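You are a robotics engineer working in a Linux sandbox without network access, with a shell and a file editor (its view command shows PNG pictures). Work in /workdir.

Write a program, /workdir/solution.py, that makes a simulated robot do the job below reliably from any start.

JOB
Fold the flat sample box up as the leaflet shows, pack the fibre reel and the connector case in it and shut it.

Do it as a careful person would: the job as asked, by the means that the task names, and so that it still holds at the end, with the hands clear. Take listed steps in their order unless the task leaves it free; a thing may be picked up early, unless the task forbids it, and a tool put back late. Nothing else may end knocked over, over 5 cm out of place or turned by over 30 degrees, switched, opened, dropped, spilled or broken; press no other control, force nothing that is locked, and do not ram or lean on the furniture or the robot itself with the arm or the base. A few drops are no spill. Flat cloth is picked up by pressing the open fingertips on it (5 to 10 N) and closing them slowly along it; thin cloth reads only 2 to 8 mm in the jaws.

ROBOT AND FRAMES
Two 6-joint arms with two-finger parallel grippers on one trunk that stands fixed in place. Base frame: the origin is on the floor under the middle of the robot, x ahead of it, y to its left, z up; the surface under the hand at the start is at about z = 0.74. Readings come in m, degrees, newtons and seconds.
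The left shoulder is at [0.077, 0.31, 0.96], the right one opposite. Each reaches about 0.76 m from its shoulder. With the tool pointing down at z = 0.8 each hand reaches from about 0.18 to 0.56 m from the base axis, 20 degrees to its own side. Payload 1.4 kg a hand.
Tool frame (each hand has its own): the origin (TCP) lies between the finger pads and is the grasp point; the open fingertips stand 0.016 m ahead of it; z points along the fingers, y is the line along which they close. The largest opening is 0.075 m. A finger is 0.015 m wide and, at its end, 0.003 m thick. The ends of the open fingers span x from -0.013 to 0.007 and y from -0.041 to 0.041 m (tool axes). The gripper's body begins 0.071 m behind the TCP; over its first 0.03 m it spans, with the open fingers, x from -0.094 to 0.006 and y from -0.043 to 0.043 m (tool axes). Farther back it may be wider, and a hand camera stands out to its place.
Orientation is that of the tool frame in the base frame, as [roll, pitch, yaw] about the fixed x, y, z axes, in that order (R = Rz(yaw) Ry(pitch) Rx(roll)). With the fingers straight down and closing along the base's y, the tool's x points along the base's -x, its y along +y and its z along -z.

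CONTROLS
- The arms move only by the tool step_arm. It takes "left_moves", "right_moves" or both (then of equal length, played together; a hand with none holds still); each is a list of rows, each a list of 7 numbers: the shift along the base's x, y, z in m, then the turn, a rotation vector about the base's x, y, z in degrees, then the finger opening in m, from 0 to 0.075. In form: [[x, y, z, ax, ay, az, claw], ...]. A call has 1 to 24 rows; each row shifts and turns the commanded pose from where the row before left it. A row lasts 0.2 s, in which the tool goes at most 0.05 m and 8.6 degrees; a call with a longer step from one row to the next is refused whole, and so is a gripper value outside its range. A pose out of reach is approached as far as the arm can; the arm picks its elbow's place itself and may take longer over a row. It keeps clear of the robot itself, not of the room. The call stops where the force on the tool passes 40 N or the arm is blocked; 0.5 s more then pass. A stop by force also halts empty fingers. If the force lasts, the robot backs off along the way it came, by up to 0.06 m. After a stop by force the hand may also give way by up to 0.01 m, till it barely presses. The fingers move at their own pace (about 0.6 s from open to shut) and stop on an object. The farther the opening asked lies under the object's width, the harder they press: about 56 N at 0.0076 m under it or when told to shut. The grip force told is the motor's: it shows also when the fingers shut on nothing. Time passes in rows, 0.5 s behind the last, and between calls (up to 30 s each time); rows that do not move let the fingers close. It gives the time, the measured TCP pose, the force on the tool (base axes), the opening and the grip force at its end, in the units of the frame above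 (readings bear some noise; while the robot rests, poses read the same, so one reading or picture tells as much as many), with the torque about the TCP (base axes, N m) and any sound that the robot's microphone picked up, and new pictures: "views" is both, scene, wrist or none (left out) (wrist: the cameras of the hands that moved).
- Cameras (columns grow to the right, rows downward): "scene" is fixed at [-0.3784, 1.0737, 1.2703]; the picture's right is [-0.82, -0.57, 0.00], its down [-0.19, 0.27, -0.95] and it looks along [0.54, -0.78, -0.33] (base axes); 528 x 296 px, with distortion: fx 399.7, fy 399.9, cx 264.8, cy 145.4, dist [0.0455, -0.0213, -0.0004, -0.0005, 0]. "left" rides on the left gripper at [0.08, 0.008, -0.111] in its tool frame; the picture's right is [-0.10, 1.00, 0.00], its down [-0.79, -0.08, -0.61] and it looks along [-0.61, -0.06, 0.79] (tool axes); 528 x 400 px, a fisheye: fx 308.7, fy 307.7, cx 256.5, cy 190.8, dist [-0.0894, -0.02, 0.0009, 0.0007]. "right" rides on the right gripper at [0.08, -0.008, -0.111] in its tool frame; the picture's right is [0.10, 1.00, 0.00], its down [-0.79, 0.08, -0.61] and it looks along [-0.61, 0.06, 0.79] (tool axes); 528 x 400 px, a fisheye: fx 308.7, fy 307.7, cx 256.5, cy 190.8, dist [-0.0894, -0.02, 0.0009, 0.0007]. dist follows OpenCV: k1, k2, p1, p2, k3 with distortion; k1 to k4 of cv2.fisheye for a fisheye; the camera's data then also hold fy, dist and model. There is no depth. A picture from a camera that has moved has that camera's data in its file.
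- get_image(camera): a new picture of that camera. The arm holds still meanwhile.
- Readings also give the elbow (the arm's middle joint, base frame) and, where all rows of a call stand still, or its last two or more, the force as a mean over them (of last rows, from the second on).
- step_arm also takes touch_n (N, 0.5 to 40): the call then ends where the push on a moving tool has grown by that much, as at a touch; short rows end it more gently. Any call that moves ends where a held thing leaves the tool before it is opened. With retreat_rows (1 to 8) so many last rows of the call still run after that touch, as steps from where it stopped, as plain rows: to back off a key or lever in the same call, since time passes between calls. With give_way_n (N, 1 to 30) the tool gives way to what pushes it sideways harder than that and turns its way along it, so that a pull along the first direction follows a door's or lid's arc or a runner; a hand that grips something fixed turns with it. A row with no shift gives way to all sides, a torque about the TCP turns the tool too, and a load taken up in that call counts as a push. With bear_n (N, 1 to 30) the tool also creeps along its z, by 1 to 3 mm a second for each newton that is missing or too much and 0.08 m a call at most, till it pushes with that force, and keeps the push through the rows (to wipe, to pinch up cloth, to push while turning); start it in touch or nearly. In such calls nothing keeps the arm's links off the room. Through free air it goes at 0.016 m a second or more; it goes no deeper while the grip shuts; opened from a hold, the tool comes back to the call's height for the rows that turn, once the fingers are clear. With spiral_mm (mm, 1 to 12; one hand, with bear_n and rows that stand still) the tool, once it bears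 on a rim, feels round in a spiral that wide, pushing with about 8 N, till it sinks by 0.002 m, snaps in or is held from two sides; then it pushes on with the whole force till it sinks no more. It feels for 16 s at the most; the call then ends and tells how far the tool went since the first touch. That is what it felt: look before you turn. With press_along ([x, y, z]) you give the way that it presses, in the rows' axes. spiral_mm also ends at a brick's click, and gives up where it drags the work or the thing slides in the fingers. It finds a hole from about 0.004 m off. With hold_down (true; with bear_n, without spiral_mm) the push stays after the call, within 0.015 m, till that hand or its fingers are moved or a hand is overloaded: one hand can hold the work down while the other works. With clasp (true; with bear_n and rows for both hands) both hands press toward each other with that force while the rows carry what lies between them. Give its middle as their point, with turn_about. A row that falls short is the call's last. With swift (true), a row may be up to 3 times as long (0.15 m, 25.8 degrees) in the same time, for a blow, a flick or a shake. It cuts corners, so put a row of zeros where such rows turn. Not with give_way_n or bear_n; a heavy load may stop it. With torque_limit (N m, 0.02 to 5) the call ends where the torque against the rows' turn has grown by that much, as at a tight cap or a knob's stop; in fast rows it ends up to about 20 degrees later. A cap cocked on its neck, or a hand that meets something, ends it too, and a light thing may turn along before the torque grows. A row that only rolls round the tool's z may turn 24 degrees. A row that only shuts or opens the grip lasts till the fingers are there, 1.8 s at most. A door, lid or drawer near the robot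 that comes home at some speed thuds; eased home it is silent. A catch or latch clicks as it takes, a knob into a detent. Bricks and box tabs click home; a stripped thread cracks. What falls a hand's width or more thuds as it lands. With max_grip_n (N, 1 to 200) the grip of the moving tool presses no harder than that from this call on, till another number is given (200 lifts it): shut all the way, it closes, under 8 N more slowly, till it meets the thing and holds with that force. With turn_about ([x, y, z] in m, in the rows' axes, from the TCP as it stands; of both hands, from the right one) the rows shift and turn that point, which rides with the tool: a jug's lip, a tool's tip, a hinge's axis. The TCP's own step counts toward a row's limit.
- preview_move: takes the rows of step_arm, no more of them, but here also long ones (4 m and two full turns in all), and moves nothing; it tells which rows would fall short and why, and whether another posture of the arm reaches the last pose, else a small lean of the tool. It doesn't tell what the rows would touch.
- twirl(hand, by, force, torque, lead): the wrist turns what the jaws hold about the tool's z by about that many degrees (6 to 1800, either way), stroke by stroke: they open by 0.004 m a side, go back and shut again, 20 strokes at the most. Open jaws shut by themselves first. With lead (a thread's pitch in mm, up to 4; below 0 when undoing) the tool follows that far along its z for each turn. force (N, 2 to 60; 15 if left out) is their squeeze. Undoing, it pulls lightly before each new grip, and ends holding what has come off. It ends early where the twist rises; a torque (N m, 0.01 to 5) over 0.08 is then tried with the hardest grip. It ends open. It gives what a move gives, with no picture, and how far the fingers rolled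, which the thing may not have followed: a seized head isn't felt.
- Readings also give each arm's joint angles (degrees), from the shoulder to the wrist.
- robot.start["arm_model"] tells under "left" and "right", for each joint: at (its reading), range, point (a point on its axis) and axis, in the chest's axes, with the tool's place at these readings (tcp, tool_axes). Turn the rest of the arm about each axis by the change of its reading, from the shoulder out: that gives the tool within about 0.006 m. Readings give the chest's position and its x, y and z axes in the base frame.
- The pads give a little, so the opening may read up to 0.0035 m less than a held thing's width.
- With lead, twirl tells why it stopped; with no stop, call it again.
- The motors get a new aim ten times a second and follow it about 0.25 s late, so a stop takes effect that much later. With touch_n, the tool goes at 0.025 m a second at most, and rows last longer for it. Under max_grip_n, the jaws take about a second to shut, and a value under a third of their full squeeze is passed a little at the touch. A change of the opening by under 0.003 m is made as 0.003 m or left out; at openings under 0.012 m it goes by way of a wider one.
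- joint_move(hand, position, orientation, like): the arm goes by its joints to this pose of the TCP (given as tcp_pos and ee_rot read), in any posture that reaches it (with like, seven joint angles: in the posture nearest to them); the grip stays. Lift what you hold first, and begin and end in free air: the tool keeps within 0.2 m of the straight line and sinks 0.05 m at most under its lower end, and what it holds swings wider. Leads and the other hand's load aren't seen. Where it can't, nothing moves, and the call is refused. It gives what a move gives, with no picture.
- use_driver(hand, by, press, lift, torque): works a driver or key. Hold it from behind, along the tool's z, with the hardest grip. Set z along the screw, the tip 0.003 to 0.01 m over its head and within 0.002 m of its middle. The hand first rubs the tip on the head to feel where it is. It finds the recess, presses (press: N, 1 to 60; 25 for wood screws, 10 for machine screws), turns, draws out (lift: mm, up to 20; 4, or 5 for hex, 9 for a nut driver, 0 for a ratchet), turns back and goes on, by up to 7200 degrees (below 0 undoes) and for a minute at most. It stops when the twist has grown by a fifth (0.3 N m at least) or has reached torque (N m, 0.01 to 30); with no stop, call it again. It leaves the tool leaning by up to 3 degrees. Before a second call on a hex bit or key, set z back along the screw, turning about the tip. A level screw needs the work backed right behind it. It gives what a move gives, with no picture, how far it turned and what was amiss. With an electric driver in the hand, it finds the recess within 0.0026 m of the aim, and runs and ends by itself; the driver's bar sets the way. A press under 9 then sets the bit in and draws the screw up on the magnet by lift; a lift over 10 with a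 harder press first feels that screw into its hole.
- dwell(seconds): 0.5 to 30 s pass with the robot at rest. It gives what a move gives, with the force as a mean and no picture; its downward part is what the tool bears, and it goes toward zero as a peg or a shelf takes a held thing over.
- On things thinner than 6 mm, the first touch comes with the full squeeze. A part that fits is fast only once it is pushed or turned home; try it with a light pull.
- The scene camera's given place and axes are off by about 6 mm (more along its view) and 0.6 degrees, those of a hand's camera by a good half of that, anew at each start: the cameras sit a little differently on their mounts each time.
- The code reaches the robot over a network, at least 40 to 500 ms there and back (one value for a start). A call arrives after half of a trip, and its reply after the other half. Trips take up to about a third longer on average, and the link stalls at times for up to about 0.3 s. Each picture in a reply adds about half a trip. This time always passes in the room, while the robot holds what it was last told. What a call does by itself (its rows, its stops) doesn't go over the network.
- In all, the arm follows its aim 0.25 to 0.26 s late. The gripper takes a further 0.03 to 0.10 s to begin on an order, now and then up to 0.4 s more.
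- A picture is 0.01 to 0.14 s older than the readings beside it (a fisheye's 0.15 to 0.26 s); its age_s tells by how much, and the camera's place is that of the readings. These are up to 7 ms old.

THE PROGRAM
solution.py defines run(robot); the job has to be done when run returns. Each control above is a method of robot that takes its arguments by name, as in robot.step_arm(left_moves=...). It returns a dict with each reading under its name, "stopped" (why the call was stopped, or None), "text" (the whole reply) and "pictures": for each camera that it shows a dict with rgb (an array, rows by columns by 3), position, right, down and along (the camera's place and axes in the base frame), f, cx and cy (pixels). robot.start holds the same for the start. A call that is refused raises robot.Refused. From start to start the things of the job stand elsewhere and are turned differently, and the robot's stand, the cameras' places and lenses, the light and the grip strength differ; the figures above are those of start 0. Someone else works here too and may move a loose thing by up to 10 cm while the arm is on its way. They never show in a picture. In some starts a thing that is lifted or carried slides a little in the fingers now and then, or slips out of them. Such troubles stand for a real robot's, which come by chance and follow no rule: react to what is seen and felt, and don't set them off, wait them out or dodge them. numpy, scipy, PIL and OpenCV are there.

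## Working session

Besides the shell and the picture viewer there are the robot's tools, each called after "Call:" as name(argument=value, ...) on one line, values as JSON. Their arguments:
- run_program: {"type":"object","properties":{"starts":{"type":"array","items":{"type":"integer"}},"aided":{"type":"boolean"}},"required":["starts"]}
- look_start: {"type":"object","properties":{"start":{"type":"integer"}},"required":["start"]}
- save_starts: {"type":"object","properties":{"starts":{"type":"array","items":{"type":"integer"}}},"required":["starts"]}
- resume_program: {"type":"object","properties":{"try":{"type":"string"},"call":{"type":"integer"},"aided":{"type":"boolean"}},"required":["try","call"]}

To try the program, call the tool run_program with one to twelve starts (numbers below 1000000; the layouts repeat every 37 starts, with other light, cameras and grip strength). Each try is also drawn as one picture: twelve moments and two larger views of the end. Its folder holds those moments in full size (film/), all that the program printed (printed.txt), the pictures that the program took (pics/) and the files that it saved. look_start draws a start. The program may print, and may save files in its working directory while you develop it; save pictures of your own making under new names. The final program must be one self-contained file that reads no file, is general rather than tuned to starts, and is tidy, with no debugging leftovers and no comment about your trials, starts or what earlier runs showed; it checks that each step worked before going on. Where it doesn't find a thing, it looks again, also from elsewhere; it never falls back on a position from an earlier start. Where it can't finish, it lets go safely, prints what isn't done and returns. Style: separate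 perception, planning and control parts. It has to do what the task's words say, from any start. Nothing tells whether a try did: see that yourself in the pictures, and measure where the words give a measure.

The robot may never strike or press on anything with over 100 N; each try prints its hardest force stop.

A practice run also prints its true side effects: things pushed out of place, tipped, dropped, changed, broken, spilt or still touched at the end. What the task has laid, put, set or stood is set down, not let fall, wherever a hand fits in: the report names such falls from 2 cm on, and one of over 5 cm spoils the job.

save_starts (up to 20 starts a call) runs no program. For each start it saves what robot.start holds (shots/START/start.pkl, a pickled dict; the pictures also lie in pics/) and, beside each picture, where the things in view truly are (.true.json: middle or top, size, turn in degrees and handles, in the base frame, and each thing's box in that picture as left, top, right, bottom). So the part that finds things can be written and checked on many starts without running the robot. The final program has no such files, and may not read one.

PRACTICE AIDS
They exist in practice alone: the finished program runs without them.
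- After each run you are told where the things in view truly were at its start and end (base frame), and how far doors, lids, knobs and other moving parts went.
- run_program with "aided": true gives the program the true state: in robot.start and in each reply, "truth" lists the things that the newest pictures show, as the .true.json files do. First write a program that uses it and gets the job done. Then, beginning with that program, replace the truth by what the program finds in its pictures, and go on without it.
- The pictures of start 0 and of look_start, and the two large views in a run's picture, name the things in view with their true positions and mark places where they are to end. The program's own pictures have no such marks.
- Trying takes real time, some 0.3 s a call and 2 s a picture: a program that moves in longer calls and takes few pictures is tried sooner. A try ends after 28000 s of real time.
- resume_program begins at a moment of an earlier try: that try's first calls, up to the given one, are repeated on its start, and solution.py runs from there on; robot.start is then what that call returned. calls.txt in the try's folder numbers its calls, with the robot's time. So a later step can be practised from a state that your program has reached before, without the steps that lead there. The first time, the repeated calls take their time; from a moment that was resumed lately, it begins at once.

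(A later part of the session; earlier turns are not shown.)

```bash
cd /workdir && cat src/75_look.py && cat src/80_job.py
```

```text
# ---------------------------------------------------------------------------
# Looking: the cameras go where they see, and the planner's beliefs follow
# ---------------------------------------------------------------------------

class Lookout:
    def __init__(self, worker):
        self.worker, self.rig, self.planner = worker, worker.rig, worker.planner
        self.pictures = []

    def look_at(self, focus, groups, hands=HANDS, distances=(0.16, 0.21), avoid=(), enough=0.45):
        """Bring a free hand to a good view of groups of points, away from some earlier ones, and take a picture."""
        worker, rig = self.worker, self.rig
        stances = list(product(range(0, 360, 45), (0, 20, -15), [0], distances))

        def merit(hand, q):
            camera = rig.camera(hand, q)
            return (0.6 * np.mean([self.planner.box.shows(points, camera) for points in groups])
                    - 0.05 * abs(q - rig.servos[hand].aim).max() - 0.3 * camera[2, 3]
                    - sum(2 * max(0, 0.18 - norm(camera[:3, 3] - seen.pose[:3, 3])) for seen in avoid))

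        for _ in range(2):
            views = [(share + merit(hand, q), share, hand, goal) for hand in hands if not (worker.hold and worker.hold.hand == hand)
                     for share, goal, q in self.planner.viewpoints(hand, focus, groups, stances)]
            _, share, hand, goal = max(views, key=lambda view: view[0], default=(0, 0, None, None))
            if share > enough or not self.clear_the_view(hand):
                break
        if hand is None:
            return rig.look(hands[-1])
        worker.go(hand, goal)
        return rig.look(hand)

    def clear_the_view(self, looking):
        return any([self.worker.retire(hand) for hand in HANDS if hand != looking])

    def look_around(self, x, y, hand):
        """A picture of the table about a place, from high up."""
        points = np.array(list(product(x + np.linspace(-0.12, 0.12, 5), y + np.linspace(-0.2, 0.2, 7), [TABLE_Z])))
        return self.look_at(np.array([x, y, TABLE_Z]), [points], [hand], (0.2, 0.25))

    def survey(self):
        """Find the blank, calibrate both arms by it, and find the leaflet and the table's edge."""
        rig, planner, scene = self.rig, self.planner, self.rig.look_from_afar()
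        self.pictures = [rig.look(hand) for hand in HANDS]
        edge = find_edge(self.pictures + [rig.first_pictures[hand] for hand in HANDS])[0]
        planner.room = Room(edge, frame((-0.03, 0, 0)) @ find_leaflet([scene])[0])
        for place in ((0.4, 0.25, "left"), (0.4, -0.1, "right"), (0.4, 0.05, "left"), None):
            pose, score = search_blank(self.pictures + [scene])
            if score > 0.5:
                break
            if place is None:
                raise Trouble("the flat box is not to be seen")
            self.pictures.append(self.look_around(*place))
        planner.box = Box(pose)
        rig.calibration.begin(pose)
        postures = {hand: [] for hand in HANDS}
        for hand, count in (("left", 5), ("right", 6), ("left", 1)):
            self.worker.retire(other(hand))
            self.calibrate(hand, count, postures[hand])
        self.worker.note("sights", len(rig.calibration.sightings), 10 * rig.calibration.solve())
        if rig.calibration.solve() > 16:
            raise Trouble("the flat box has been moved")
        planner.box = Box(rig.calibration.place)
        self.pictures.append(self.look_around(0.42, -0.3, "right"))
        for picture in self.pictures:
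            picture.pose = rig.camera(picture.hand, picture.joints)
        leaflet, score = find_leaflet(self.pictures, frame((0.03, 0, 0)) @ planner.room.leaflet)
        self.worker.note("leaflet", 1000 * planner.room.leaflet[:2, 3], 1000 * leaflet[:2, 3], 100 * score)
        planner.room = Room(find_edge(self.pictures)[0], leaflet if score > 0.03 else planner.room.leaflet)

    def calibrate(self, hand, count, taken):
        """Look at the blank from postures that differ as much as can be from those taken so far."""
        rig, calibration, fitted = self.rig, self.rig.calibration, 0
        stances = list(product(range(0, 360, 30), (-12, 10, 28), (-18, 0, 18), (0.11, 0.18)))
        nearest = np.clip(apply(inv(calibration.place), (0.39, 0.02, TABLE_Z))[1], -0.06, 0.19)
        views = [view for y in (nearest, 0.6 * nearest + 0.025) for view in self.planner.viewpoints(
            hand, apply(calibration.place, (0, y, 0)), [apply(calibration.place, BLANK_EDGE[0][::5])], stances)]
        views = [view for view in views if view[0] > 0.55 * max(view[0] for view in views) and view[2][2] > np.radians(48)]
        for _ in range((count + 4) * bool(views)):
            _, goal, q = max(views, key=lambda view: view[0] * min(
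                [norm((view[2] - seen) * (1.5, 1.5, 1.5, 1, 1, 0.5)) for seen in taken] or [1 / (1 + norm(view[2] - rig.servos[hand].aim))]))
            taken.append(q)
            self.worker.go(hand, goal)
            picture = rig.look(hand)
            self.pictures.append(picture)
            fit = fit_blank(picture, search_blank([picture], calibration.place)[0])
            if fit is not None:
                calibration.add(hand, picture.joints, *fit)
                fitted += 1
            if fitted == count:
                break
        if 2 * fitted < count:
            raise Trouble(f"the {hand} camera cannot make out the flat box")

    def observe(self, folds=(), name=None, pose=None, rocked=False):
        """Bring the belief about the box up to date after a move that should have given it some folds or a pose.

        One panel, by default the first of the folds, is looked at above all. A doubtful fit gets more views."""
        planner, before, folds = self.planner, self.planner.box, dict(folds)
        name = name or next(iter(folds), None)
        planner.box = before.at(before.pose if pose is None else pose).folded(folds)
        tracker, pictures = Tracker(before, planner.box, folds, rocked), []
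        if not rocked:
            self.worker.let_go()
        for least in (0.72, 0.62, 0.5):
            box = planner.box
            groups = [box.corners()] + ([box.outline(name)] if name else [])
            focus = np.mean([box.middle()] + [group.mean(0) for group in groups[1:] * 2], axis=0)
            pictures.append(self.look_at(focus, groups, avoid=pictures, enough=0.3 if rocked else 0.7))
            fit = tracker.fit(pictures[-1])
            self.worker.note("fit", 100 * fit.quality(), name and 100 * fit.quality(name), fit.doubts.get(name))
            if fit.quality() > 0.4:
                planner.box = fit.box
            sure = name not in folds or len(pictures) > 1 or fit.doubts[name] < 3.5 and fit.quality(name) > 0.5
            if fit.quality() > least and sure:
                return
        if fit.quality() <= 0.4:
            raise Trouble("the box is not to be made out")

    def check(self, item, hand):
        """Look at an item from where a hand is, or else search for it; tells whether it was seen from there."""
        pose = find_item(item, [self.rig.look(hand)])
        if pose is None:
            self.locate(item)
        else:
            item.seen_at(pose)
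        return pose is not None

    def locate(self, item, pictures=()):
        """Find an item in some pictures or else in new ones, near where it was or anywhere."""
        pictures = list(pictures)
        for x, y, hand in ((*item.pose[:2, 3], "right"), (0.42, -0.3, "right"), (0.45, -0.05, "right"), (0.42, 0.1, "left"), (0, 0, None)):
            pose = find_item(item, pictures, True) if pictures else None
            if pose is not None:
                item.seen_at(pose)
                return
            if hand:
                pictures.append(self.look_around(min(x, 0.55), y, hand))
        raise Trouble(f"the {item.name} is not to be seen")


# ---------------------------------------------------------------------------
# The job
# ---------------------------------------------------------------------------

class Job:
    def __init__(self, robot):
        self.rig = Rig(robot)
        self.planner = Planner(self.rig, None, Box(on_table(0, 0, 0)))
        self.tactics = Tactics(self.planner)
        self.worker = Worker(self.rig, self.planner)
        self.lookout = Lookout(self.worker)

    @property
    def box(self):
        return self.planner.box

    @staticmethod
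    def insist(condition, trouble):
        if not condition:
            raise Trouble(trouble)

    def position(self, steps, focus):
        """Move the box until it lies well for some steps."""
        for _ in range(4):
            worth, move = self.tactics.place_for(self.box, steps, focus)
            self.worker.note("position", 1000 * worth, move)
            if move is None:
                return
            if isinstance(move, Carry):
                self.lookout.observe(pose=self.worker.carry(move))
            else:
                self.worker.drag(*move.drags, poses=move.poses)
                self.lookout.observe(pose=move.poses[-1])
            if self.tactics.worth(self.box, steps, worth - 0.004) > worth - 0.004 > -0.03:
                return

    def planned(self, method, name):
        plan = method(self.box, name, self.worker.hold)
        self.worker.note("plan", name, 1000 * plan.worth, plan.stroke, plan.hold, plan.rock)
        if plan.worth < -0.03:
            raise Trouble(f"the hands cannot get at the {kind(name)}")
        return plan

    def ready(self, method, name):
        """Plan a stroke and put the holding hand in place."""
        plan = self.planned(method, name)
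        self.worker.press(plan.hold)
        return plan.stroke

    def lid_ajar(self, least):
        """Bend the lid's crease a little, so that the blank rocks and its edges can be got under."""
        for _ in range(5):
            if self.box.angle("lid") >= least:
                return
            if self.box.angle("lid") < 3.5:
                self.position([(self.tactics.prise, "lid"), (self.tactics.lift, "lid")], (0, 0.2))
                self.lookout.observe({"lid": springs_back(self.worker.prise(self.ready(self.tactics.prise, "lid")))})
            else:
                self.position([(self.tactics.lift, "lid")], (0, 0.2))
                self.worker.lift(self.ready(self.tactics.lift, "lid"))
                self.lookout.observe({"lid": 26})
        raise Trouble("the lid cannot be lifted")

    def ajar(self, name, least, focus):
        """Bend a flat panel so far that it stays off the table."""
        for _ in range(4):
            if self.box.angle(name) >= least:
                return
            self.lid_ajar(15)
            self.position([(self.tactics.pinch, name)], focus)
            plan, lid = self.planned(self.tactics.pinch, name), self.box.angle("lid")
            self.worker.let_go()
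            if plan.rock:
                level = self.box
                self.worker.press(plan.rock)
                self.lookout.observe({each: level.sagged().angle(each) for each in ("lid", "back")}, name, rocked=True)
                plan.stroke.rocking = self.box.rocked().pose @ inv(level.pose)
            self.worker.pinch(plan.stroke, plan.hold)
            self.lookout.observe({name: 35 if name == "front" else 48, "lid": lid})
        self.insist(self.box.angle(name) >= least, f"the {kind(name)} cannot be lifted")

    def fold_over(self, name, focus, low, high, end, seconds=0):
        """Crease a panel until it comes to rest between two angles."""
        for _ in range(3):
            if self.box.angle(name) >= low:
                return
            self.position([(self.tactics.sweep, name)], focus)
            self.worker.sweep(self.ready(self.tactics.sweep, name), self.box.angle(name), end, seconds)
            self.lookout.observe({name: (low + high) / 2})
            end = min(174, end + np.clip(((low + high) / 2 - self.box.angle(name)) / 0.85, 0, 10))
        self.insist(self.box.angle(name) > low - 10, f"the {kind(name)} springs back")

    def fold_side(self):
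        """Fold up a side that is not yet up; of two, the one that is easier to get at."""
        sides = [side for side in SIDES if self.box.angle(side) < 70]
        if sides:
            name = max(sides, key=lambda side: 1 if len(sides) == 1 or self.box.angle(side) > 12 else self.tactics.place_for(
                self.box, [(self.tactics.pinch, side)], (side[1] * 0.06, 0), 0)[0])
            self.ajar(name, 12, (name[1] * 0.06, 0))
            self.fold_over(name, (name[1] * 0.06, 0), 82, 96, 158)

    def fold_tuck(self, name, *details):
        """Crease a wing or the flap of the lid."""
        focus = (0, 0.24) if name == "flap" else (name[1] * 0.06, 0.2)
        self.ajar(name, 30, focus)
        self.fold_over(name, focus, *details)

    def square(self, name, slack):
        """Set a side upright again that leans."""
        if abs(self.box.angle(name) - 90) > slack:
            self.position([(self.tactics.square, name)], (name[1] * 0.06, 0))
            self.worker.carry(self.planned(self.tactics.square, name).stroke)
            self.lookout.observe({name: (self.box.angle(name) + 180) / 3})

    def tuck_ear(self, name, slack=0):
        """Turn an ear in. The back wall only gets past ears that have come all the way round."""
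        low, high, end, seconds = (79, 93, 161, 0) if name in FRONT_EARS else (88, 100, 171, 1)
        for _ in range(3):
            if self.box.angle(name) >= low - slack:
                return
            self.position([(self.tactics.tuck, name)], (name[1] * 0.06, -0.07 if name in FRONT_EARS else 0.07))
            self.square(("side", name[1]), 18)
            self.worker.tuck(self.ready(self.tactics.tuck, name), self.box.angle(name), end, seconds)
            self.lookout.observe({name: (low + high) / 2})
            end, seconds = min(174, end + 8), seconds + 2
        self.insist(self.box.angle(name) > low - 10, f"a {kind(name)} does not stay in")

    def roll_front(self):
        """Raise the front wall and roll the inner wall over, till its tabs are in their slots."""
        rolled = {"inner": 100, "rim": 80, "front": 89}
        for _ in range(3):
            for ear in FRONT_EARS:
                self.tuck_ear(ear, 10)
            for side in SIDES:
                self.square(side, 6)
            self.ajar("front", 15, (0, -0.06))
            self.position([(self.tactics.roll, "front")], (0, -0.06))
            clicks = self.worker.roll(self.ready(self.tactics.roll, "front"), self.box)
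            self.lookout.observe(rolled)
            if clicks > 1 or clicks and self.box.rolled():
                self.planner.box = self.box.folded(rolled)
                return
        self.insist(self.box.rolled(), "the tabs of the front wall do not catch")

    def raise_back(self):
        """Crease the back wall so that it stays half up, with the lid above it."""
        for _ in range(3):
            for ear in BACK_EARS:
                self.tuck_ear(ear, 4)
            self.position([(self.tactics.raise_back, "back"), (self.tactics.shut, "back")], (0, 0.06))
            stroke = self.ready(self.tactics.raise_back, "back")
            reached = self.worker.raise_back(stroke)
            self.worker.release_back(stroke)
            self.lookout.observe({"back": 38, "lid": 32} if reached > 80 else {"back": 20, "lid": 50})
            if reached > 80 and self.box.angle("back") > 20:
                return
            for ear in BACK_EARS:
                self.lookout.observe({ear: 80})
        self.insist(self.box.angle("back") > 20, "the back wall does not stay up")

    def shut(self):
        """Shut the lid, with the wings and the flap inside, and see that it stays down."""
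        for _ in range(4):
            self.position([(self.tactics.shut, "back")], (0, 0.03))
            plan = self.planned(self.tactics.shut, "back")
            self.worker.let_go()
            self.worker.shut(plan.stroke, plan.horn, plan.hold, self.box.angle("flap"))
            self.rig.robot.dwell(seconds=5)
            self.lookout.observe({"lid": 92, "back": 88, "flap": 87})
            if self.box.angle("back") + self.box.angle("lid") > 172:
                return
        raise Trouble("the lid does not stay down")

    def transfer(self, item, arrived, targets, remedy):
        """Bring an item to one of the places that a function gives. It is looked at from just above before and after."""
        worker, remedied = self.worker, False
        worker.let_go()
        for _ in range(8):
            if arrived(item):
                return
            plan = self.tactics.transfer(self.box, item, targets(item))
            move, expected = plan.stroke, item.pose
            if plan.worth < (-0.05 if remedied else -0.005) or move is None:
                remedied = True
                remedy(item)
                continue
            self.worker.note("transfer", item.name, 1000 * plan.worth, move.hand, 1000 * move.target[:2, 3], 1000 * max(pose[2, 3] - TABLE_Z for pose in move.way))
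            worker.retire(other(move.hand))
            worker.go(move.hand, move.goal(item.pose, OPEN, 0.055))
            if self.lookout.check(item, move.hand) and norm(to_vector(inv(expected) @ item.pose) * (1, 1, 1, 0.1, 0.1, 0.1)) < 0.02:
                self.worker.note("moved", 1000 * (item.pose - expected)[:2, 3])
                worker.transfer(move)
                self.lookout.check(item, move.hand)
                self.worker.note("landed", 1000 * (item.pose - move.target)[:2, 3])
        self.insist(arrived(item), f"the {item.name} cannot be carried")

    def draw_near(self, item):
        """Slide an item that cannot be taken toward the robot."""
        drag = self.tactics.draw_near(item)
        if drag is None:
            raise Trouble(f"the {item.name} is out of reach")
        self.worker.drag(drag)
        item.pose = frame(drag.path[-1] - drag.path[0]) @ item.pose
        self.lookout.locate(item)

    def put_aside(self):
        """Find the items and clear the middle of the table of them."""
        planner, pictures = self.planner, self.lookout.pictures
        plain, first = plan_view(pictures, "plain", (0.4, -0.42), 0.25, 0.005, TABLE_Z)
        plain = cv2.blur(plain, (25, 25))
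        for name in Item.SIZES:
            item = Item(name, on_table(0.45, -0.2, 0))
            self.lookout.locate(item, pictures * (name not in planner.items))
            planner.items[name] = item

        def places(item):
            nearest = max(0.28, planner.room.edge[0, 3] + 0.055)
            spots = [np.array([nearest + x, y, TABLE_Z]) for x in np.arange(0, 0.22, 0.035) for y in (-0.405, -0.435, -0.465, -0.5)]
            spots = [spot for spot in spots if all(norm(each.pose[:3, 3] - spot) > 0.09 for each in planner.items.values() if each is not item)]
            liked = nearest + 0.105 * (item.name == "case")
            costs = [0.05 * (1 - plain[tuple(((spot[:2] - first) / 0.005).astype(int))]) + 0.05 * abs(spot[1] + 0.435)
                     + 0.05 * abs(spot[0] - liked) for spot in spots]
            turns = (0, 1, 2, 3) if item.name == "case" else np.arange(0, 4, 0.5)
            return [(on_table(*spots[i][:2], np.pi / 2 * quarters), costs[i] - min(costs)) for i in np.argsort(costs)[:5] for quarters in turns]

        for item in sorted(planner.items.values(), key=lambda item: norm(item.pose[:2, 3] - (0.3, -0.4))):
            self.transfer(item, lambda item: item.pose[1, 3] < -0.385, places, self.draw_near)

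    def pack(self):
        """Lay the case along one wall of the box and the reel beside it."""
        planner = self.planner
        for name in sorted(planner.items):
            self.transfer(planner.items[name], lambda item: item.lies_in(self.box), lambda item: self.tactics.places_in(self.box, item),
                          lambda item: self.position([(self.tactics.pack, each) for each in planner.items], (0, 0)))
            planner.packed[name] = Item(name, inv(self.box.pose) @ planner.items.pop(name).pose)
            self.lookout.observe(name="floor")

    def steps(self):
        """The steps of the job, each with its title."""
        steps = [("looking round", self.lookout.survey), ("clearing the table", self.put_aside),
                 ("loosening the lid", partial(self.lid_ajar, 22))]
        steps += [("raising a side", self.fold_side)] * 2
        steps += [(f"tucking in a {kind(ear)}", partial(self.tuck_ear, ear)) for ear in FRONT_EARS + BACK_EARS]
        steps += [("rolling the front wall", self.roll_front)]
        steps += [("creasing a wing", partial(self.fold_tuck, wing, 87, 105, 172, 2)) for wing in WINGS]
        steps += [("creasing the flap", partial(self.fold_tuck, "flap", 55, 75, 128))]
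        return steps + [("raising the back wall", self.raise_back), ("packing", self.pack), ("shutting the lid", self.shut)]

    def attempt(self, title, step):
        """Do a step; after trouble, let go, look again and start it over. Tells whether it is done."""
        for again in range(3):
            try:
                if again:
                    self.worker.withdraw()
                    if step != self.lookout.survey:
                        self.lookout.observe()
                step()
                return True
            except (Trouble, self.rig.robot.Refused) as trouble:
                print(f"Trouble in {title}: {trouble}.")
        return False

    def run(self):
        steps = self.steps()
        try:
            while steps and self.attempt(*steps[0]):
                steps.pop(0)
        finally:
            with suppress(Trouble):
                self.worker.withdraw()
            print("Not done: " + ", ".join(title for title, _ in steps) + "." if steps else "The box is folded, packed and shut.")


def run(robot):
    Job(robot).run()
```

```bash
cd /workdir && cat dev/ed.py && cat dev/e4.py && cat dev/brief.sh && grep -n "def find_item" -A48 src/30_see.py
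```

```text
def sub(f,a,b,n=1):
    s=open(f).read();assert a in s,(f,a);open(f,'w').write(s.replace(a,b,n))
def cut(f,a,b,new=''):
    s=open(f).read();i=s.index(a);j=s.index(b,i);open(f,'w').write(s[:i]+new+s[j:])
import glob
H,ARM,HULL,B,SEE,CAL,C,P,W,S,A,J=[(glob.glob(f'/workdir/src/{n}_*.py')+[''])[0] for n in '00 10 15 20 30 40 50 60 62 64 70 80'.split()]
L='/workdir/src/75_look.py'
TR='/workdir/src/35_track.py'
"""full job in dev with the real tracker; compares with the truth and saves the observations"""
import sys; sys.path.insert(0,'/workdir/dev')
from h import *
import h as H, sol
from dj import TN,tfolds,tpose,titem,fmt,note,state,WATCH
OBS=[];MODE={};CUR={}
SH={k:SHORT[v] for k,v in TN.items()}
def raw(p): return dict(rgb=p.rgb,pose=p.pose,hand=p.hand,focal=p.focal,centre=p.centre,data=p.data,hidden=np.packbits(p.hidden))
def install():
    oi=Tracker.__init__
    def init(s,before,expected,worked,rocked): CUR.update(before=(before.pose,before.folds),prior=(expected.pose,expected.folds),worked=list(worked),rocked=rocked,pics=[],fresh=set());oi(s,before,expected,worked,rocked)
    Tracker.__init__=init
    of=Tracker.fit
    def fit(s,p): CUR['pics'].append(raw(p));CUR['fresh']|=set(H.SPY.fresh);return of(s,p)
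    Tracker.fit=fit
    oo=Lookout.observe
    def observe(s,folds=(),name=None,**k):
        try: return oo(s,folds,name,**k)
        finally:
          if CUR.get('pics') and 'flat sample box' in H.SPY.truth:
            snap('scene') if MODE.get('scene') else 0
            F=CUR['fresh']|set(H.SPY.fresh);b=s.planner.box;t=Box(s.off@tpose(),tfolds())
            OBS.append(dict(CUR,n=H.SPY.n,name=name or next(iter(folds),None),true=(t.pose,t.folds),fresh=F,packed={k:v.pose for k,v in s.planner.packed.items()}));CUR.clear()
            e=1000*(b.pose-t.pose)[:2,3];ey=np.degrees(wrap(heading(b.pose)-heading(t.pose)))
            o=[f"{SH[n]}={t.angle(n):.0f}"+(f"{b.angle(n)-t.angle(n):+.0f}" if abs(b.angle(n)-t.angle(n))>2.5 else '') for n in CREASES if 'flat sample box '+TN[n] in F and (abs(t.angle(n))>2.5 or abs(b.angle(n))>4)]
            print(f'\n[{H.SPY.n}]',*o,t.pose[:2,3].round(3),f'{np.degrees(heading(t.pose)):.0f} err {e[0]:.0f},{e[1]:.0f},{ey:.1f}',end=' ',flush=True)
    Lookout.observe=observe
    old=Lookout.survey
    def survey(s):
        s.off=IDENTITY
        if 'flat sample box' not in H.SPY.truth: return old(s)
        old(s);T0=tpose();s.off=s.rig.calibration.place@inv(T0);r=s.planner.room
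        print('off',(1000*(s.rig.calibration.place-T0)[:2,3]).round(1),round(np.degrees(heading(s.off)),1),'edge',r.edge[0,3].round(3),'leaf',r.leaflet[:2,3].round(3),round(np.degrees(heading(r.leaflet))))
    Lookout.survey=survey
install()
def watch_for(f):
    n=getattr(f,'args',[None])[0] if getattr(f,'args',None) else None
    WATCH[:]=[n] if n in PANELS else {'roll_front':['front','rim','inner'],'raise_back':['back','lid'],'shut':['back','lid','flap'],'fold_side':SIDES}.get(getattr(f,'__name__',''),['lid'])
class Tee:
    def __init__(s): s.f=open('full.txt','w');s.o=sys.stdout
    def write(s,t): s.f.write(t);s.f.flush()
    def flush(s): pass
def go(robot,upto=99,verbose=False):
    out=sys.stdout
    if not verbose: sys.stdout=Tee()
    spy,job,label=begin(robot);t0=time.time();c0=time.process_time();brief=[];spy.maxbad=25
    try:
        if job is None: job=Job(spy);spy.rig=job.rig;label='-1'
        for i,(n,f) in enumerate(job.steps()):
            if i<=int(label): continue
            if i>upto: break
            print(f'\n== {i} {n}');watch_for(f);assert job.attempt(n,f),'GAVE UP';print();job.lookout.pictures=job.lookout.pictures*(i==0);ck(job,str(i));brief=[f'{i}:{spy.n}']
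        if upto>=15: job.worker.withdraw();spy.dwell(seconds=25);snap('scene');state('final')
    except BaseException: traceback.print_exc(limit=-3,file=sys.stdout);brief.append(traceback.format_exc(limit=-1)[-160:])
    finally:
        sys.stdout=out;pickle.dump(OBS,open('obs.pkl','wb'))
        print(*brief,f'bad {spy.nbad} real {time.time()-t0:.0f} cpu {time.process_time()-c0:.0f}')
        if 'flat sample box' in spy.truth: state('end')
        for e in spy.log: e[3].pop('pictures',0)
        finish()
#!/bin/bash
# brief.sh run from to : compact log
sed -n "/== $2 /,/CK ${3:-99} /p" /workdir/runs/$1/full.txt | grep -v '^\s*$' | grep -v '^CK' | tr '\n' ' ' | sed 's/ *| */|/g; s/== /\n== /g; s/ None//g; s/  */ /g'; echo
225:def find_item(item, pictures, anywhere=False):
226-    """Pose of an item by the colour of its top, near where it was or anywhere; None if it is not seen."""
227-    if item.name == "reel":
228-        angles = np.radians(np.arange(0, 360, 10))
229-        mask, outline, label, yaws = "yellow", 0.0255 * np.c_[np.cos(angles), np.sin(angles)], None, [0]
230-    else:
231-        outline = item.size[:2] / 2 * np.array([(1, 1), (-1, 1), (-1, -1), (1, -1)])
232-        mask, label, yaws = "blue", 0.68 * outline, np.radians(np.arange(0, 180, 6))
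233-    top = item.pose[2, 3] + item.size[2] - 0.002
234-    middle, span = ((0.45, -0.1), 0.55) if anywhere else (item.pose[:2, 3], 0.19)
235-    pose, _ = match_shape(plan_view(pictures, mask, middle, span, 0.003, top), 0.003, outline, yaws, 0.018, label)
236-    yaws = heading(pose) + np.radians(np.arange(-6, 7, 1.5) if len(yaws) > 1 else yaws)
237-    pose, score = match_shape(plan_view(pictures, mask, pose[:2, 3], 0.068, 0.001, top), 0.001, outline, yaws, 0.008, label)
238-    return frame((0, 0, item.pose[2, 3] - TABLE_Z)) @ pose if score > 0.5 else None
239-
240-
241-def find_leaflet(pictures, near=None):
242-    """Pose of the foot of the leaflet, which leans back and shows ten brown drawings, and how well they fit."""
243-    drawings = [(u, v, 0.045) for v in (0.222, 0.14) for u in (-0.15, -0.05, 0.05, 0.15)] + [(u, 0.055, 0.07) for u in (-0.1, 0.1)]
244-    sheet = np.array([[(u + du * wide, v + dv) for du, dv in ((0, 0), (1, 0.035), (-1, 0.035), (1, -0.035), (-1, -0.035))]
245-                      for u, v, wide in drawings])
246-    points = np.stack([0.454 * sheet[..., 1], sheet[..., 0], 0.891 * sheet[..., 1]], -1)
247-    middle, spans, step = ((0.65, 0.1), (0.17, 0.4), 0.01) if near is None else (near[:2, 3], (0.07, 0.07), 0.005)
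248-    places = np.array(list(product(*(np.arange(m - s, m + s, step) for m, s in zip(middle, spans)), [0])))
249-    maps = [cv2.GaussianBlur(picture.warmth, (0, 0), 0.008 * picture.focal[0] / norm(picture.pose[:2, 3] - middle))
250-            for picture in pictures]
251-    best = (None, -1)
252-    for yaw in np.radians(np.arange(-36, 37, 4)):
253-        scores = 0
254-        for picture, image in zip(pictures, maps):
255-            pixels = picture.pixels(apply(on_table(0, 0, yaw), points) + places[:, None, None])
256-            warmth = picture.sample(image, pixels)
257-            contrast = np.clip(warmth[..., 0] - warmth[..., 1:].mean(-1), 0, 0.2) * (warmth[..., 1:].max(-1) < 0.09)
258-            scores += np.sqrt(contrast * picture.shows(pixels).all(-1)).mean(-1) / len(pictures)
259-        if scores.max() > best[1]:
260-            best = on_table(*places[scores.argmax(), :2], yaw), scores.max()
261-    return best
262-
263-
264-def find_edge(pictures):
265-    """Pose on the table's near edge, x pointing onto the table: the line along which the brightness changes most."""
266-    across, along = np.arange(0.08, 0.42, 0.003), np.arange(-0.45, 0.45, 0.015)
267-    grid = np.stack(np.meshgrid(across, along, [0], indexing="ij"), -1)[:, :, 0]
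268-    best = (None, -1)
269-    clear = [cv2.erode(np.uint8(p.plain & (p.hidden == 0)), np.ones((13, 13))) for p in pictures]
270-    for yaw in np.radians(np.arange(-4, 4.1, 1)):
271-        scores = 0
272-        for picture, free in zip(pictures, clear):
273-            pixels = picture.pixels(apply(on_table(0, 0, yaw), grid))
```

```bash
cd /workdir && cat src/70_act.py
```

```text
# ---------------------------------------------------------------------------
# Control: the moves of the job
# ---------------------------------------------------------------------------

class Worker:
    """Carries out what the planner has chosen."""

    def __init__(self, rig, planner):
        self.rig, self.planner = rig, planner
        self.hold = self.busy = None

    def go(self, hand, goal):
        """Through free air to a goal. The other hand makes way if it has to, and takes up its hold again."""
        rig, hold = self.rig, self.hold
        end = rig.joints(hand, goal.pose)
        width = rig.servos[hand].width if goal.width is None else goal.width
        for attempt in range(3):
            way, lack = self.planner.route(hand, end, width)
            if (attempt or lack > (0.015 if self.hold else 0.006)) and self.retire(other(hand)):
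                way, lack = self.planner.route(hand, end, width)
            if lack < 0.025 and rig.play({hand: rig.swing(hand, way, width)}):
                rig.servos[hand].learn()
                if hold:
                    with self.staying(hand):
                        self.press(hold)
                return
        raise Trouble(f"the {hand} hand has no free way")

    @contextmanager
    def staying(self, hand):
        """Meanwhile this hand does not make way."""
        before, self.busy = self.busy, hand
        try:
            yield
        finally:
            self.busy = before

    def rests(self, hand):
        return norm(self.rig.aim(hand)[:3, 3] - rest_pose(hand)[:3, 3]) < 0.02

    def retire(self, hand):
        """Send a hand to its place of rest; tells whether it went."""
        if hand == self.busy or self.rests(hand):
            return False
        if self.hold and self.hold.hand == hand:
            self.let_go()
        free = not (self.busy or self.hold)
        for _ in range(3):
            if not self.rests(hand):
                way, lack = self.planner.route(hand, self.rig.joints(hand, rest_pose(hand)), self.rig.servos[hand].width)
                with self.staying(hand):
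                    if lack > 0.012 and free and self.retire(other(hand)):
                        continue
                self.rig.play({hand: self.rig.swing(hand, way, self.rig.servos[hand].width)})
        return True

    def make_way(self, option, poses=(), slack=0.0):
        """Send the other hand off if it stands where an option is to be carried out, or where the box is to go."""
        reach, beside = self.planner.reach(option.hand, option.keys()), self.planner.parked(other(option.hand))
        gaps = [self.planner.box.at(pose).gap(beside.balls) - 0.02 for pose in poses]
        if min(gaps + [1 if reach.balls is None else reach.leeway_to(beside)]) < 0.012 - slack:
            self.retire(other(option.hand))

    def press(self, hold):
        if hold is self.hold:
            return
        self.let_go()
        self.make_way(hold)
        self.go(hold.hand, hold.goal(0.04 if hold.sprung.any() else 0.06, sprung=1))
        self.rig.move(hold.hand, hold.goal(0.008, sprung=1), hold.goal(sprung=1), hold.goal(), hold.pressing())
        self.hold = hold

    def let_go(self):
        if self.hold:
            hold, self.hold = self.hold, None
            hold.spot = np.r_[apply(self.rig.tool(hold.hand), hold.corner)[:2], hold.spot[2]]
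            if hold.sprung.any():
                self.rig.move(hold.hand, hold.goal(), hold.goal(0.003, sprung=1), step=0.004)
                self.rig.move(hold.hand, hold.goal(0.04, sprung=1), step=0.012)
            else:
                self.rig.move(hold.hand, hold.goal(), hold.goal(self.headroom(hold.hand, hold.goal().pose, 0.065)), step=0.012)

    def follow(self, hand, goals, met=0.7, **options):
        """One goal a row, while the holding hand meets a share of the force."""
        tracks = {hand: goals}
        if self.hold:
            tracks[self.hold.hand] = [self.hold.pressing(met * goal.wrench[:3]) for goal in goals]
        return self.both(tracks, **options)

    def both(self, tracks, **options):
        """One goal a row for each hand."""
        return self.rig.play({hand: [(self.rig.joints(hand, goal.pose), goal.width, goal.wrench) for goal in track]
                              for hand, track in tracks.items()}, **options)

    def drive(self, stroke, rest, start, end, stride, tolerance=2.5):
        """Push a panel that rests at one angle to another, a stride at a time; the push grows while the panel
        lags. Returns the angle that it reached."""
        rig, hand, reached, share, drift = self.rig, stroke.hand, start, 1.0, 0.0
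        plane = stroke.crease[:3, :3:2]
        for _ in range(int((end - start) / stride) + 4):
            aim = min(reached + stride, end)
            rows = int(np.radians(aim - reached) * stroke.length / 0.005) + 2
            inward = np.clip(stroke.STEER * drift, -2, 3)
            self.follow(hand, [stroke.pushing(angle, share * crease_strain(angle, rest)).plus(-inward * plane @ stroke.axes(angle)[0])
                               for angle in np.linspace(reached, aim, rows + 1)[1:]])
            reached, miss = stroke.progress(rig.tool(hand), aim)
            drift = (stroke.tip_of(rig.tool(hand)) - stroke.tip_of(stroke.pushing(reached).pose)) @ stroke.axes(reached)[0]
            self.note("drive", aim, reached, 1000 * drift, 10 * share)
            if reached > end - tolerance or miss > 0.016:
                break
            lag = norm(stroke.pushing(aim).pose[:3, 3] - stroke.pushing(reached).pose[:3, 3]) * np.sign(aim - reached)
            onward = plane @ stroke.axes(reached)[1]
            missing = 0.7 * lag * stiffness(hand, rig.servos[hand].q, onward)
            share = np.clip(share + np.clip(missing / stroke.moment * stroke.length, -0.3, 0.35), 0.3, 2.1)
        return reached

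    def relax(self, stroke, rest, reached):
        """Go back along a stroke, so that the panel springs back gently."""
        rest = max(rest, springs_back(reached))
        back = rest - 0.008 / np.radians(stroke.length)
        rows = int(np.radians(reached - back) * stroke.length / 0.007) + 3
        self.follow(stroke.hand, [stroke.pushing(angle, 0.7 * crease_strain(angle, rest))
                                  for angle in np.linspace(reached, back, rows + 1)[1:]])

    def headroom(self, hand, pose, height):
        """How much of a height a hand can rise from a pose, within its reach and clear of the other arm."""
        beside, width = self.planner.parked(other(hand)), self.rig.servos[hand].width
        joints = [self.rig.model(hand).joints(frame(share * height * UP) @ pose) for share in np.linspace(0, 1, 6)]
        leeways = [self.planner.standing(hand, q, width).leeway_to(beside) if joint_room(q) > 0.5 else -1 for q in joints]
        return height * np.cumprod(np.array(leeways[1:]) > min(0.004, max(leeways[0], -0.02) - 0.001)).mean()

    def rise(self, hand, height=0.06):
        """Go straight up, as far as there is room."""
        pose = self.rig.aim(hand)
        self.rig.move(hand, Goal(frame(self.headroom(hand, pose, height) * UP) @ pose), step=0.012)

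    def above(self, goal, height):
        return Goal(frame(height * UP) @ goal.pose, goal.width)

    def drag(self, *drags, poses=()):
        """Press with one hand or both, and slide what lies under the fingers."""
        self.let_go()
        self.make_way(drags[0], poses)
        for drag, staying in zip(drags, (None, drags[0].hand)):
            with self.staying(staying):
                self.press(drag)
            self.hold = None
        rows = int(max(norm(np.diff(drag.path, axis=0), axis=1).sum() for drag in drags) / 0.006) + 2
        self.both({drag.hand: [drag.sliding(share) for share in np.r_[np.linspace(0, 1, rows), 1, 1]] for drag in drags})
        for self.hold in drags:
            self.let_go()

    def carry(self, carry):
        """Take the box by a wall and lead it along some poses. Returns the pose at which it was let go."""
        rig, hand, first, last = self.rig, carry.hand, carry.poses[0], carry.poses[-1]
        self.let_go()
        self.make_way(carry, carry.poses)
        self.go(hand, carry.goal(first, 0.05, carry.opening))
        for height in (0.031, 0):
            rig.move(hand, carry.goal(first, height, carry.opening))
            rig.settle(hand)
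        thickness, reached = rig.grasp(hand, 20), first
        self.note("wall", 10000 * thickness)
        if thickness > 0.001:
            if rig.move(hand, *[carry.goal(pose, 0.003) for pose in carry.poses], carry.goal(last), degrees=2.5, carrying=True):
                rig.settle(hand, 0.002, 1)
            reached = min(carry.poses, key=lambda pose: norm(to_vector(inv(carry.goal(pose).pose) @ rig.tool(hand))))
        rig.grip(hand, Carry.OPENING)
        self.rise(hand, 0.055)
        return reached

    def prise(self, stroke):
        """Lift a flat panel by its edge. Returns the angle that it reached.

        The tips land beside the edge and push toward it while they are slowly relieved. So only the
        wrist yields, and they are still on the table when they meet the edge."""
        rig, hand, grip = self.rig, stroke.hand, stroke.GRIP
        beside = stroke.tip(0) - (0.007, 0)
        self.go(hand, stroke.goal(beside + (-0.003, 0.05)))
        rig.move(hand, stroke.goal(beside + (-0.001, 0.011)))
        rig.settle(hand, 0.003)
        rig.move(hand, stroke.goal(beside), stroke.goal(beside - (0, 0.001), (0, -4)), step=0.003)
        landed = stroke.tip_of(rig.tool(hand))
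        self.follow(hand, [stroke.goal(beside - (0, 0.001), (share * grip, -4)) for share in (0.4, 0.7, 1)]
                    + [stroke.goal(beside + (0, 0.0006 * row - 0.001), (grip, 0.6 * row - 4)) for row in range(6)], 0.4)
        shift = np.array([stroke.tip_of(rig.tool(hand))[0], landed[1] + 0.001]) - stroke.tip(0)
        self.note("land", 1000 * (landed - stroke.tip(0)), 1000 * (stroke.tip_of(rig.tool(hand)) - stroke.tip(0)))
        best, level = 0, shift * (1, 0)
        for angles in np.array_split(np.r_[0.3, 0.8, 1.5, np.linspace(2.5, stroke.TOP, 17)], 3):
            self.follow(hand, [stroke.goal(level + stroke.tip(angle), stroke.force(angle, grip, 0.82 * min(1, angle / 13)))
                               for angle in angles], 0.4)
            x, z = stroke.tip_of(rig.tool(hand)) - shift - stroke.offset()
            self.note("prise", angles[-1], np.degrees(np.arctan2(z, -x)), 1000 * (np.hypot(x, z) - stroke.length))
            if abs(np.hypot(x, z) - stroke.length) > 0.015:
                break
            best = np.degrees(np.arctan2(z, -x))
        rest = springs_back(best)
        self.follow(hand, [stroke.goal(level + stroke.tip(angle), stroke.force(angle, grip * share, 0.6 * share))
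                           for angle, share in zip(np.linspace(angles[-1], rest, 11)[1:], np.linspace(0.9, 0.3, 10))], 0.4)
        rig.move(hand, stroke.goal(level + stroke.tip(rest) + (-0.006, 0.001)),
                 stroke.goal(level + stroke.tip(rest) + (-0.018, 0.025)))
        return best

    def lift(self, stroke):
        """Get the fingers under the lid's edge and bend the lid so far that it stays well off the table."""
        rig, hand = self.rig, stroke.hand
        self.go(hand, stroke.goal(stroke.low(-0.025) + (0, 0.05)))
        rig.move(hand, stroke.goal(stroke.low(-0.016) + (0, 0.011)), stroke.goal(stroke.low(0.007) + (0, 0.009)))
        rig.settle(hand, 0.003)
        rig.move(hand, stroke.goal(stroke.low() + (0, 0.001)), stroke.anchored(), step=0.004)
        self.relax(stroke, 0, self.drive(stroke, 0, stroke.start(), stroke.TOP, 20))
        clear = np.maximum(stroke.tip_of(rig.aim(hand)) - (0.022, 0), (-1, stroke.low()[1] + 0.008))
        rig.move(hand, stroke.goal(clear), stroke.goal(clear + (-0.008, 0.035)))

    def pinch(self, stroke, hold):
        """Take a panel by its edge and turn it up. While the jaws shut, the hand rises ahead of them."""
        rig, hand = self.rig, stroke.hand
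        self.make_way(stroke)
        self.go(hand, self.above(stroke.fork(0.04), 0.04))
        rig.move(hand, stroke.fork(0.04), stroke.fork())
        rig.settle(hand)
        self.note("under")
        rig.move(hand, stroke.forked(stroke.start, 0.002, 0.004), step=0.004, max_grip_n=25)
        self.note("propped")
        goals = [stroke.forked(angle) for angle in np.linspace(stroke.start, stroke.aligned, 9)]
        widths = [goal.width if goal.width > 0.013 else 0.0 for goal in goals]
        self.follow(hand, [Goal(goal.pose, width) for goal, width in zip(goals + 3 * goals[-1:], widths[:1] + widths + [0, 0])])
        thickness = rig.width(hand)
        self.note("pinch", 10000 * thickness)
        if thickness > 0.001:
            self.let_go()
            with self.staying(hand):
                self.make_way(stroke, slack=0.012)
            rig.move(hand, stroke.turned(0), step=0.005, degrees=2)
            if hold:
                with self.staying(hand):
                    self.press(hold)
            rig.move(hand, *[stroke.turned(share) for share in np.linspace(0, 1, 6)], degrees=4)
            self.note("pinch", 10000 * rig.width(hand))
            rig.move(hand, *[stroke.turned(share) for share in np.linspace(1, 0.3, 5)], degrees=5)
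        rig.grip(hand, 0.03)
        rig.move(hand, Goal(rig.aim(hand) @ frame((0, 0, -0.04))), step=0.012)

    def note(self, *what):
        pass

    def sweep(self, stroke, start, end, seconds):
        """Lay a panel that stands ajar over to the angle `end`."""
        rig, hand = self.rig, stroke.hand
        low = -CARD / 2 + stroke.ahead((0, -1)) + 0.003
        under = np.maximum(stroke.tip(start - 3), (-1, low))
        self.go(hand, stroke.goal((under[0] - 0.016, stroke.length + 0.025)))
        rig.move(hand, stroke.goal(under - (0.013, 0)))
        rig.settle(hand)
        rig.move(hand, stroke.goal(under), step=0.004)
        self.crease(stroke, start, start - 3, end, 17, seconds)
        self.rise(hand, 0.045)

    def crease(self, stroke, rest, start, end, stride, seconds):
        """Bend a panel to the angle `end`, keep it there a while and let it spring back."""
        reached = self.drive(stroke, rest, start, end, stride)
        if seconds:
            self.rig.robot.dwell(seconds=seconds)
        self.relax(stroke, rest, reached)

    def tuck(self, stroke, start, end, seconds):
        """Lead an ear from its angle round to the angle `end`."""
        rig, hand = self.rig, stroke.hand
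        self.go(hand, self.above(stroke.ready(start), 0.055))
        rig.move(hand, stroke.ready(start), stroke.pushing(start - 14, 0))
        rig.settle(hand)
        self.crease(stroke, start, start - 14, end, 45, seconds)
        self.rise(hand, 0.055)

    def roll(self, stroke, box):
        """Raise the front wall, roll the inner wall over the ears and squeeze it home. Returns how many clicks were heard."""
        rig, hand, start = self.rig, stroke.hand, box.angle("front") + 0.5 * box.angle("rim")
        ready = stroke.pushing(start, 0)
        ready.pose = frame(-0.014 * stroke.crease[:3, 0]) @ ready.pose
        self.go(hand, self.above(ready, 0.05))
        rig.move(hand, ready)
        rig.settle(hand)
        rig.move(hand, stroke.pushing(start, 0), step=0.005)
        reached = self.drive(stroke, start, start, 95, 32, 8)
        reached = self.drive(stroke, start, reached, 185, 24, 5)
        self.follow(hand, [stroke.pushing(angle) for angle in np.r_[np.arange(reached, 208, 4), 208]], max_grip_n=15)
        rig.clicks = 0
        for attempt in range(4):
            if attempt % 2 == 0 and not rig.clicks:
                self.squeeze_home(stroke)
            rig.move(hand, stroke.astride(0.014, 0.016, (0, 3)), stroke.astride(0.014, 0.016), step=0.004)
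            self.follow(hand, [stroke.seating(0)] * 5 + [stroke.seating(tilt) for tilt in np.linspace(0, stroke.SEAT, 8)]
                        + [stroke.seating(stroke.SEAT)] * 2, max_grip_n=22 + 4 * attempt)
            self.note("roll", 1000 * stroke.tip_of(rig.tool(hand)), 10000 * rig.width(hand))
            if rig.clicks > 1 or rig.clicks and attempt > 1:
                break
            rig.move(hand, stroke.astride(0.014, 0.02, tilt=stroke.SEAT), stroke.astride(0.014, 0.018))
        rig.move(hand, stroke.astride(0.016, 0.026, tilt=stroke.SEAT), stroke.astride(0.03, 0.026),
                 stroke.astride(0.07, 0.026))
        self.note("roll")
        return rig.clicks

    def squeeze_home(self, stroke):
        """Go down to the floor astride the half-rolled wall and squeeze its edge over the slots."""
        rig, hand = self.rig, stroke.hand
        for press in (12, 15, 18):
            top = max(stroke.tip_of(rig.tool(hand))[1], 0.003)
            self.follow(hand, [stroke.astride(0.003 + (top - 0.003) * (1 - share), 0.029 + 0.2 * (top - 0.003) * (1 - share),
                                              (1.5, 5 * (1 - share) - press)) for share in np.r_[np.linspace(0, 1, 8), 1]])
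            self.note("roll", 1000 * stroke.tip_of(rig.tool(hand)), 10000 * rig.width(hand))
            if stroke.tip_of(rig.tool(hand))[1] < 0.007:
                break
        self.follow(hand, [stroke.astride(0.002, 0.029, (1, -press)) for press in (8, 4, 1, 0)])
        self.follow(hand, [Goal(stroke.astride(0.003, width).pose, 0.0) for width in (0.024, 0.019, 0.014, *[0.01] * 5)],
                    max_grip_n=30)
        self.note("roll", 1000 * stroke.tip_of(rig.tool(hand)), 10000 * rig.width(hand))

    def raise_back(self, stroke):
        """Bring the fingertips to the lid's hinge and push the back wall upright."""
        rig, hand = self.rig, stroke.hand
        self.go(hand, Goal(frame(0.04 * UP - 0.02 * stroke.crease[:3, 0]) @ stroke.ready().pose, 0.0))
        rig.move(hand, stroke.ready())
        rig.settle(hand, 0.003)
        if stroke.low:
            rig.move(hand, stroke.lifting(stroke.rest), step=0.005)
            self.follow(hand, [stroke.lifting(angle) for angle in np.r_[np.arange(stroke.rest, stroke.roomy, 3), stroke.roomy]])
            self.note("close", 1000 * (stroke.tip_of(rig.tool(hand)) - stroke.tip_of(rig.aim(hand))))
            self.follow(hand, [stroke.sliding(radius) for radius in np.linspace(LID - stroke.depth, stroke.NEAR, 15)])
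            for drag in (1.2, 2, 3):
                short = stroke.tip_of(rig.tool(hand)) - stroke.tip_of(rig.aim(hand))
                self.note("close", 1000 * short)
                if short @ stroke.axes(stroke.roomy)[0] < 0.005:
                    break
                self.follow(hand, [stroke.sliding(stroke.NEAR, drag)] * 3)
        else:
            rig.move(hand, stroke.pushing(stroke.start, 0), step=0.005)
        return self.drive(stroke, stroke.box.angle("back") - 12, stroke.start, 91, 15)

    def release_back(self, stroke):
        """Let the back wall spring back gently."""
        self.follow(stroke.hand, [stroke.pushing(angle, share) for angle, share in
                                  zip(np.linspace(90, 50, 8), np.linspace(0.7, 0, 8))])
        away = Goal(frame(-0.025 * stroke.crease[:3, 0]) @ stroke.pushing(50).pose)
        self.rig.move(stroke.hand, away, Goal(frame(0.04 * UP - 0.04 * stroke.crease[:3, 0]) @ away.pose))

    def shut(self, stroke, horn, hold, flap):
        """Push the lid over the box, lead its flap in with the other hand and press it home."""
        rig, hand, forward = self.rig, stroke.hand, stroke.crease[:3, 0]
        lid = stroke.start
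        if lid < stroke.WAITING:
            self.press(hold)
        touch = stroke.pushing(lid, 0)
        back = -stroke.crease[:3, :3:2] @ stroke.axes(max(lid, 90))[1]
        self.go(hand, Goal(frame(0.03 * UP + 0.04 * back) @ touch.pose, 0.0))
        rig.move(hand, Goal(frame(0.012 * back) @ touch.pose))
        rig.settle(hand)
        rig.move(hand, touch, step=0.004)
        if lid < stroke.WAITING:
            self.drive(stroke, lid, lid, stroke.WAITING - 1, 22)
            lid = stroke.WAITING
            self.follow(hand, [stroke.pushing(lid, 0.85)] * 2)
        stages, anchor = horn.stages(lid, flap), stroke.tip_of(rig.tool(hand)) - (0, WALL)
        if self.hold:
            self.hold = None
            rig.move(horn.hand, hold.goal(), hold.goal(0.004), step=0.004)
        else:
            self.go(horn.hand, horn.leading(stages[0], (0.04, 0.005)))
        rig.move(horn.hand, horn.leading(stages[0], (0.01, -0.005)), horn.leading(stages[0]), step=0.005)
        rig.settle(horn.hand)
        self.lead_flap(stroke, horn, stages, anchor)
        rig.move(horn.hand, *[Goal(frame(shift) @ rig.aim(horn.hand)) for shift in (0.022 * forward, 0.045 * forward + 0.05 * UP)],
                 step=0.005)
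        rig.move(hand, stroke.bearing(181, (3, -15)), step=0.003)
        rig.robot.dwell(seconds=4)
        rig.move(hand, stroke.bearing(181, (0, 0)), self.above(stroke.bearing(181, (0, 0)), 0.012), step=0.003)
        self.rise(hand, 0.05)

    def lead_flap(self, stroke, horn, stages, anchor):
        """Both hands go through the stages together. The hand on the lid tells how far the box has slid."""
        rig, lead, slid = self.rig, np.zeros(2), np.zeros(2)
        for before, stage in zip(stages, stages[1:]):
            for _ in range(3):
                rows = np.linspace(before, stage, 7)[[1, 2, 3, 4, 5, 6, 6]]
                self.both({stroke.hand: [stroke.bearing(row[0], row[1:3]) for row in rows],
                           horn.hand: [horn.leading(row, slid + lead) for row in rows]})
                x, z = stroke.tip_of(rig.tool(stroke.hand)) - (0, WALL)
                slid[0] = np.clip(x - np.sqrt(max(anchor @ anchor - z * z, 0)), -0.012, 0.012)
                miss = horn.tip_of(rig.tool(horn.hand)) - stage[3:5] - slid
                lead = np.clip(lead - (0.5, 0.6) * np.where(miss < 0, 0.5 * miss, miss), -0.02, 0.015)
                self.note("close", stage[0], 1000 * slid[0], 1000 * miss)
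                before = stage
                if miss[0] < 0.005 or not 159 < stage[0] < 165:
                    break

    def transfer(self, move):
        """From above an item, take it, carry it and set it down; tells whether it stayed in the fingers."""
        rig, hand, item = self.rig, move.hand, move.item

        def carried_to(*goals, **pace):
            return (abs(rig.width(hand) - item.size[1]) < 0.005 and rig.move(hand, *goals, carrying=True, **pace)
                    and abs(rig.width(hand) - item.size[1]) < 0.005)

        rig.move(hand, move.goal(item.pose, OPEN, 0.03))
        rig.settle(hand)
        rig.move(hand, move.goal(item.pose, OPEN))
        rig.settle(hand)
        rig.grasp(hand, 20)
        self.note("grasp", 1000 * rig.width(hand))
        held = carried_to(*[move.goal(pose, 0) for pose in move.way], step=0.012, degrees=4)
        if held:
            rig.settle(hand)
            held = carried_to(move.goal(move.target, 0, 0.008))
        if held:
            rig.settle(hand)
            rig.move(hand, move.goal(move.target, 0, -0.001), step=0.003)
            rig.grip(hand, min(OPEN, move.loose))
            item.pose = move.target
        else:
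            self.set_down(hand)
            item.pose = on_table(*rig.tool(hand)[:2, 3], heading(item.pose))
        self.rise(hand, 0.06)
        return held

    def set_down(self, hand):
        """Open a hand; an item that it holds is first lowered until it stands."""
        rig, pose = self.rig, self.rig.aim(hand)
        if rig.servos[hand].width == 0 and rig.width(hand) > 0.018:
            rig.move(hand, Goal(frame(min(0, TABLE_Z + 0.021 - pose[2, 3]) * UP) @ pose), step=0.005)
        rig.grip(hand, min(OPEN, rig.width(hand) + 0.012))

    def withdraw(self):
        """Let go of everything and bring both hands to rest."""
        self.let_go()
        for hand in sorted(HANDS, key=lambda hand: -self.rig.tool(hand)[2, 3]):
            if not self.rests(hand):
                self.set_down(hand)
                self.rise(hand)
        for hand in 2 * HANDS:
            self.retire(hand)
```

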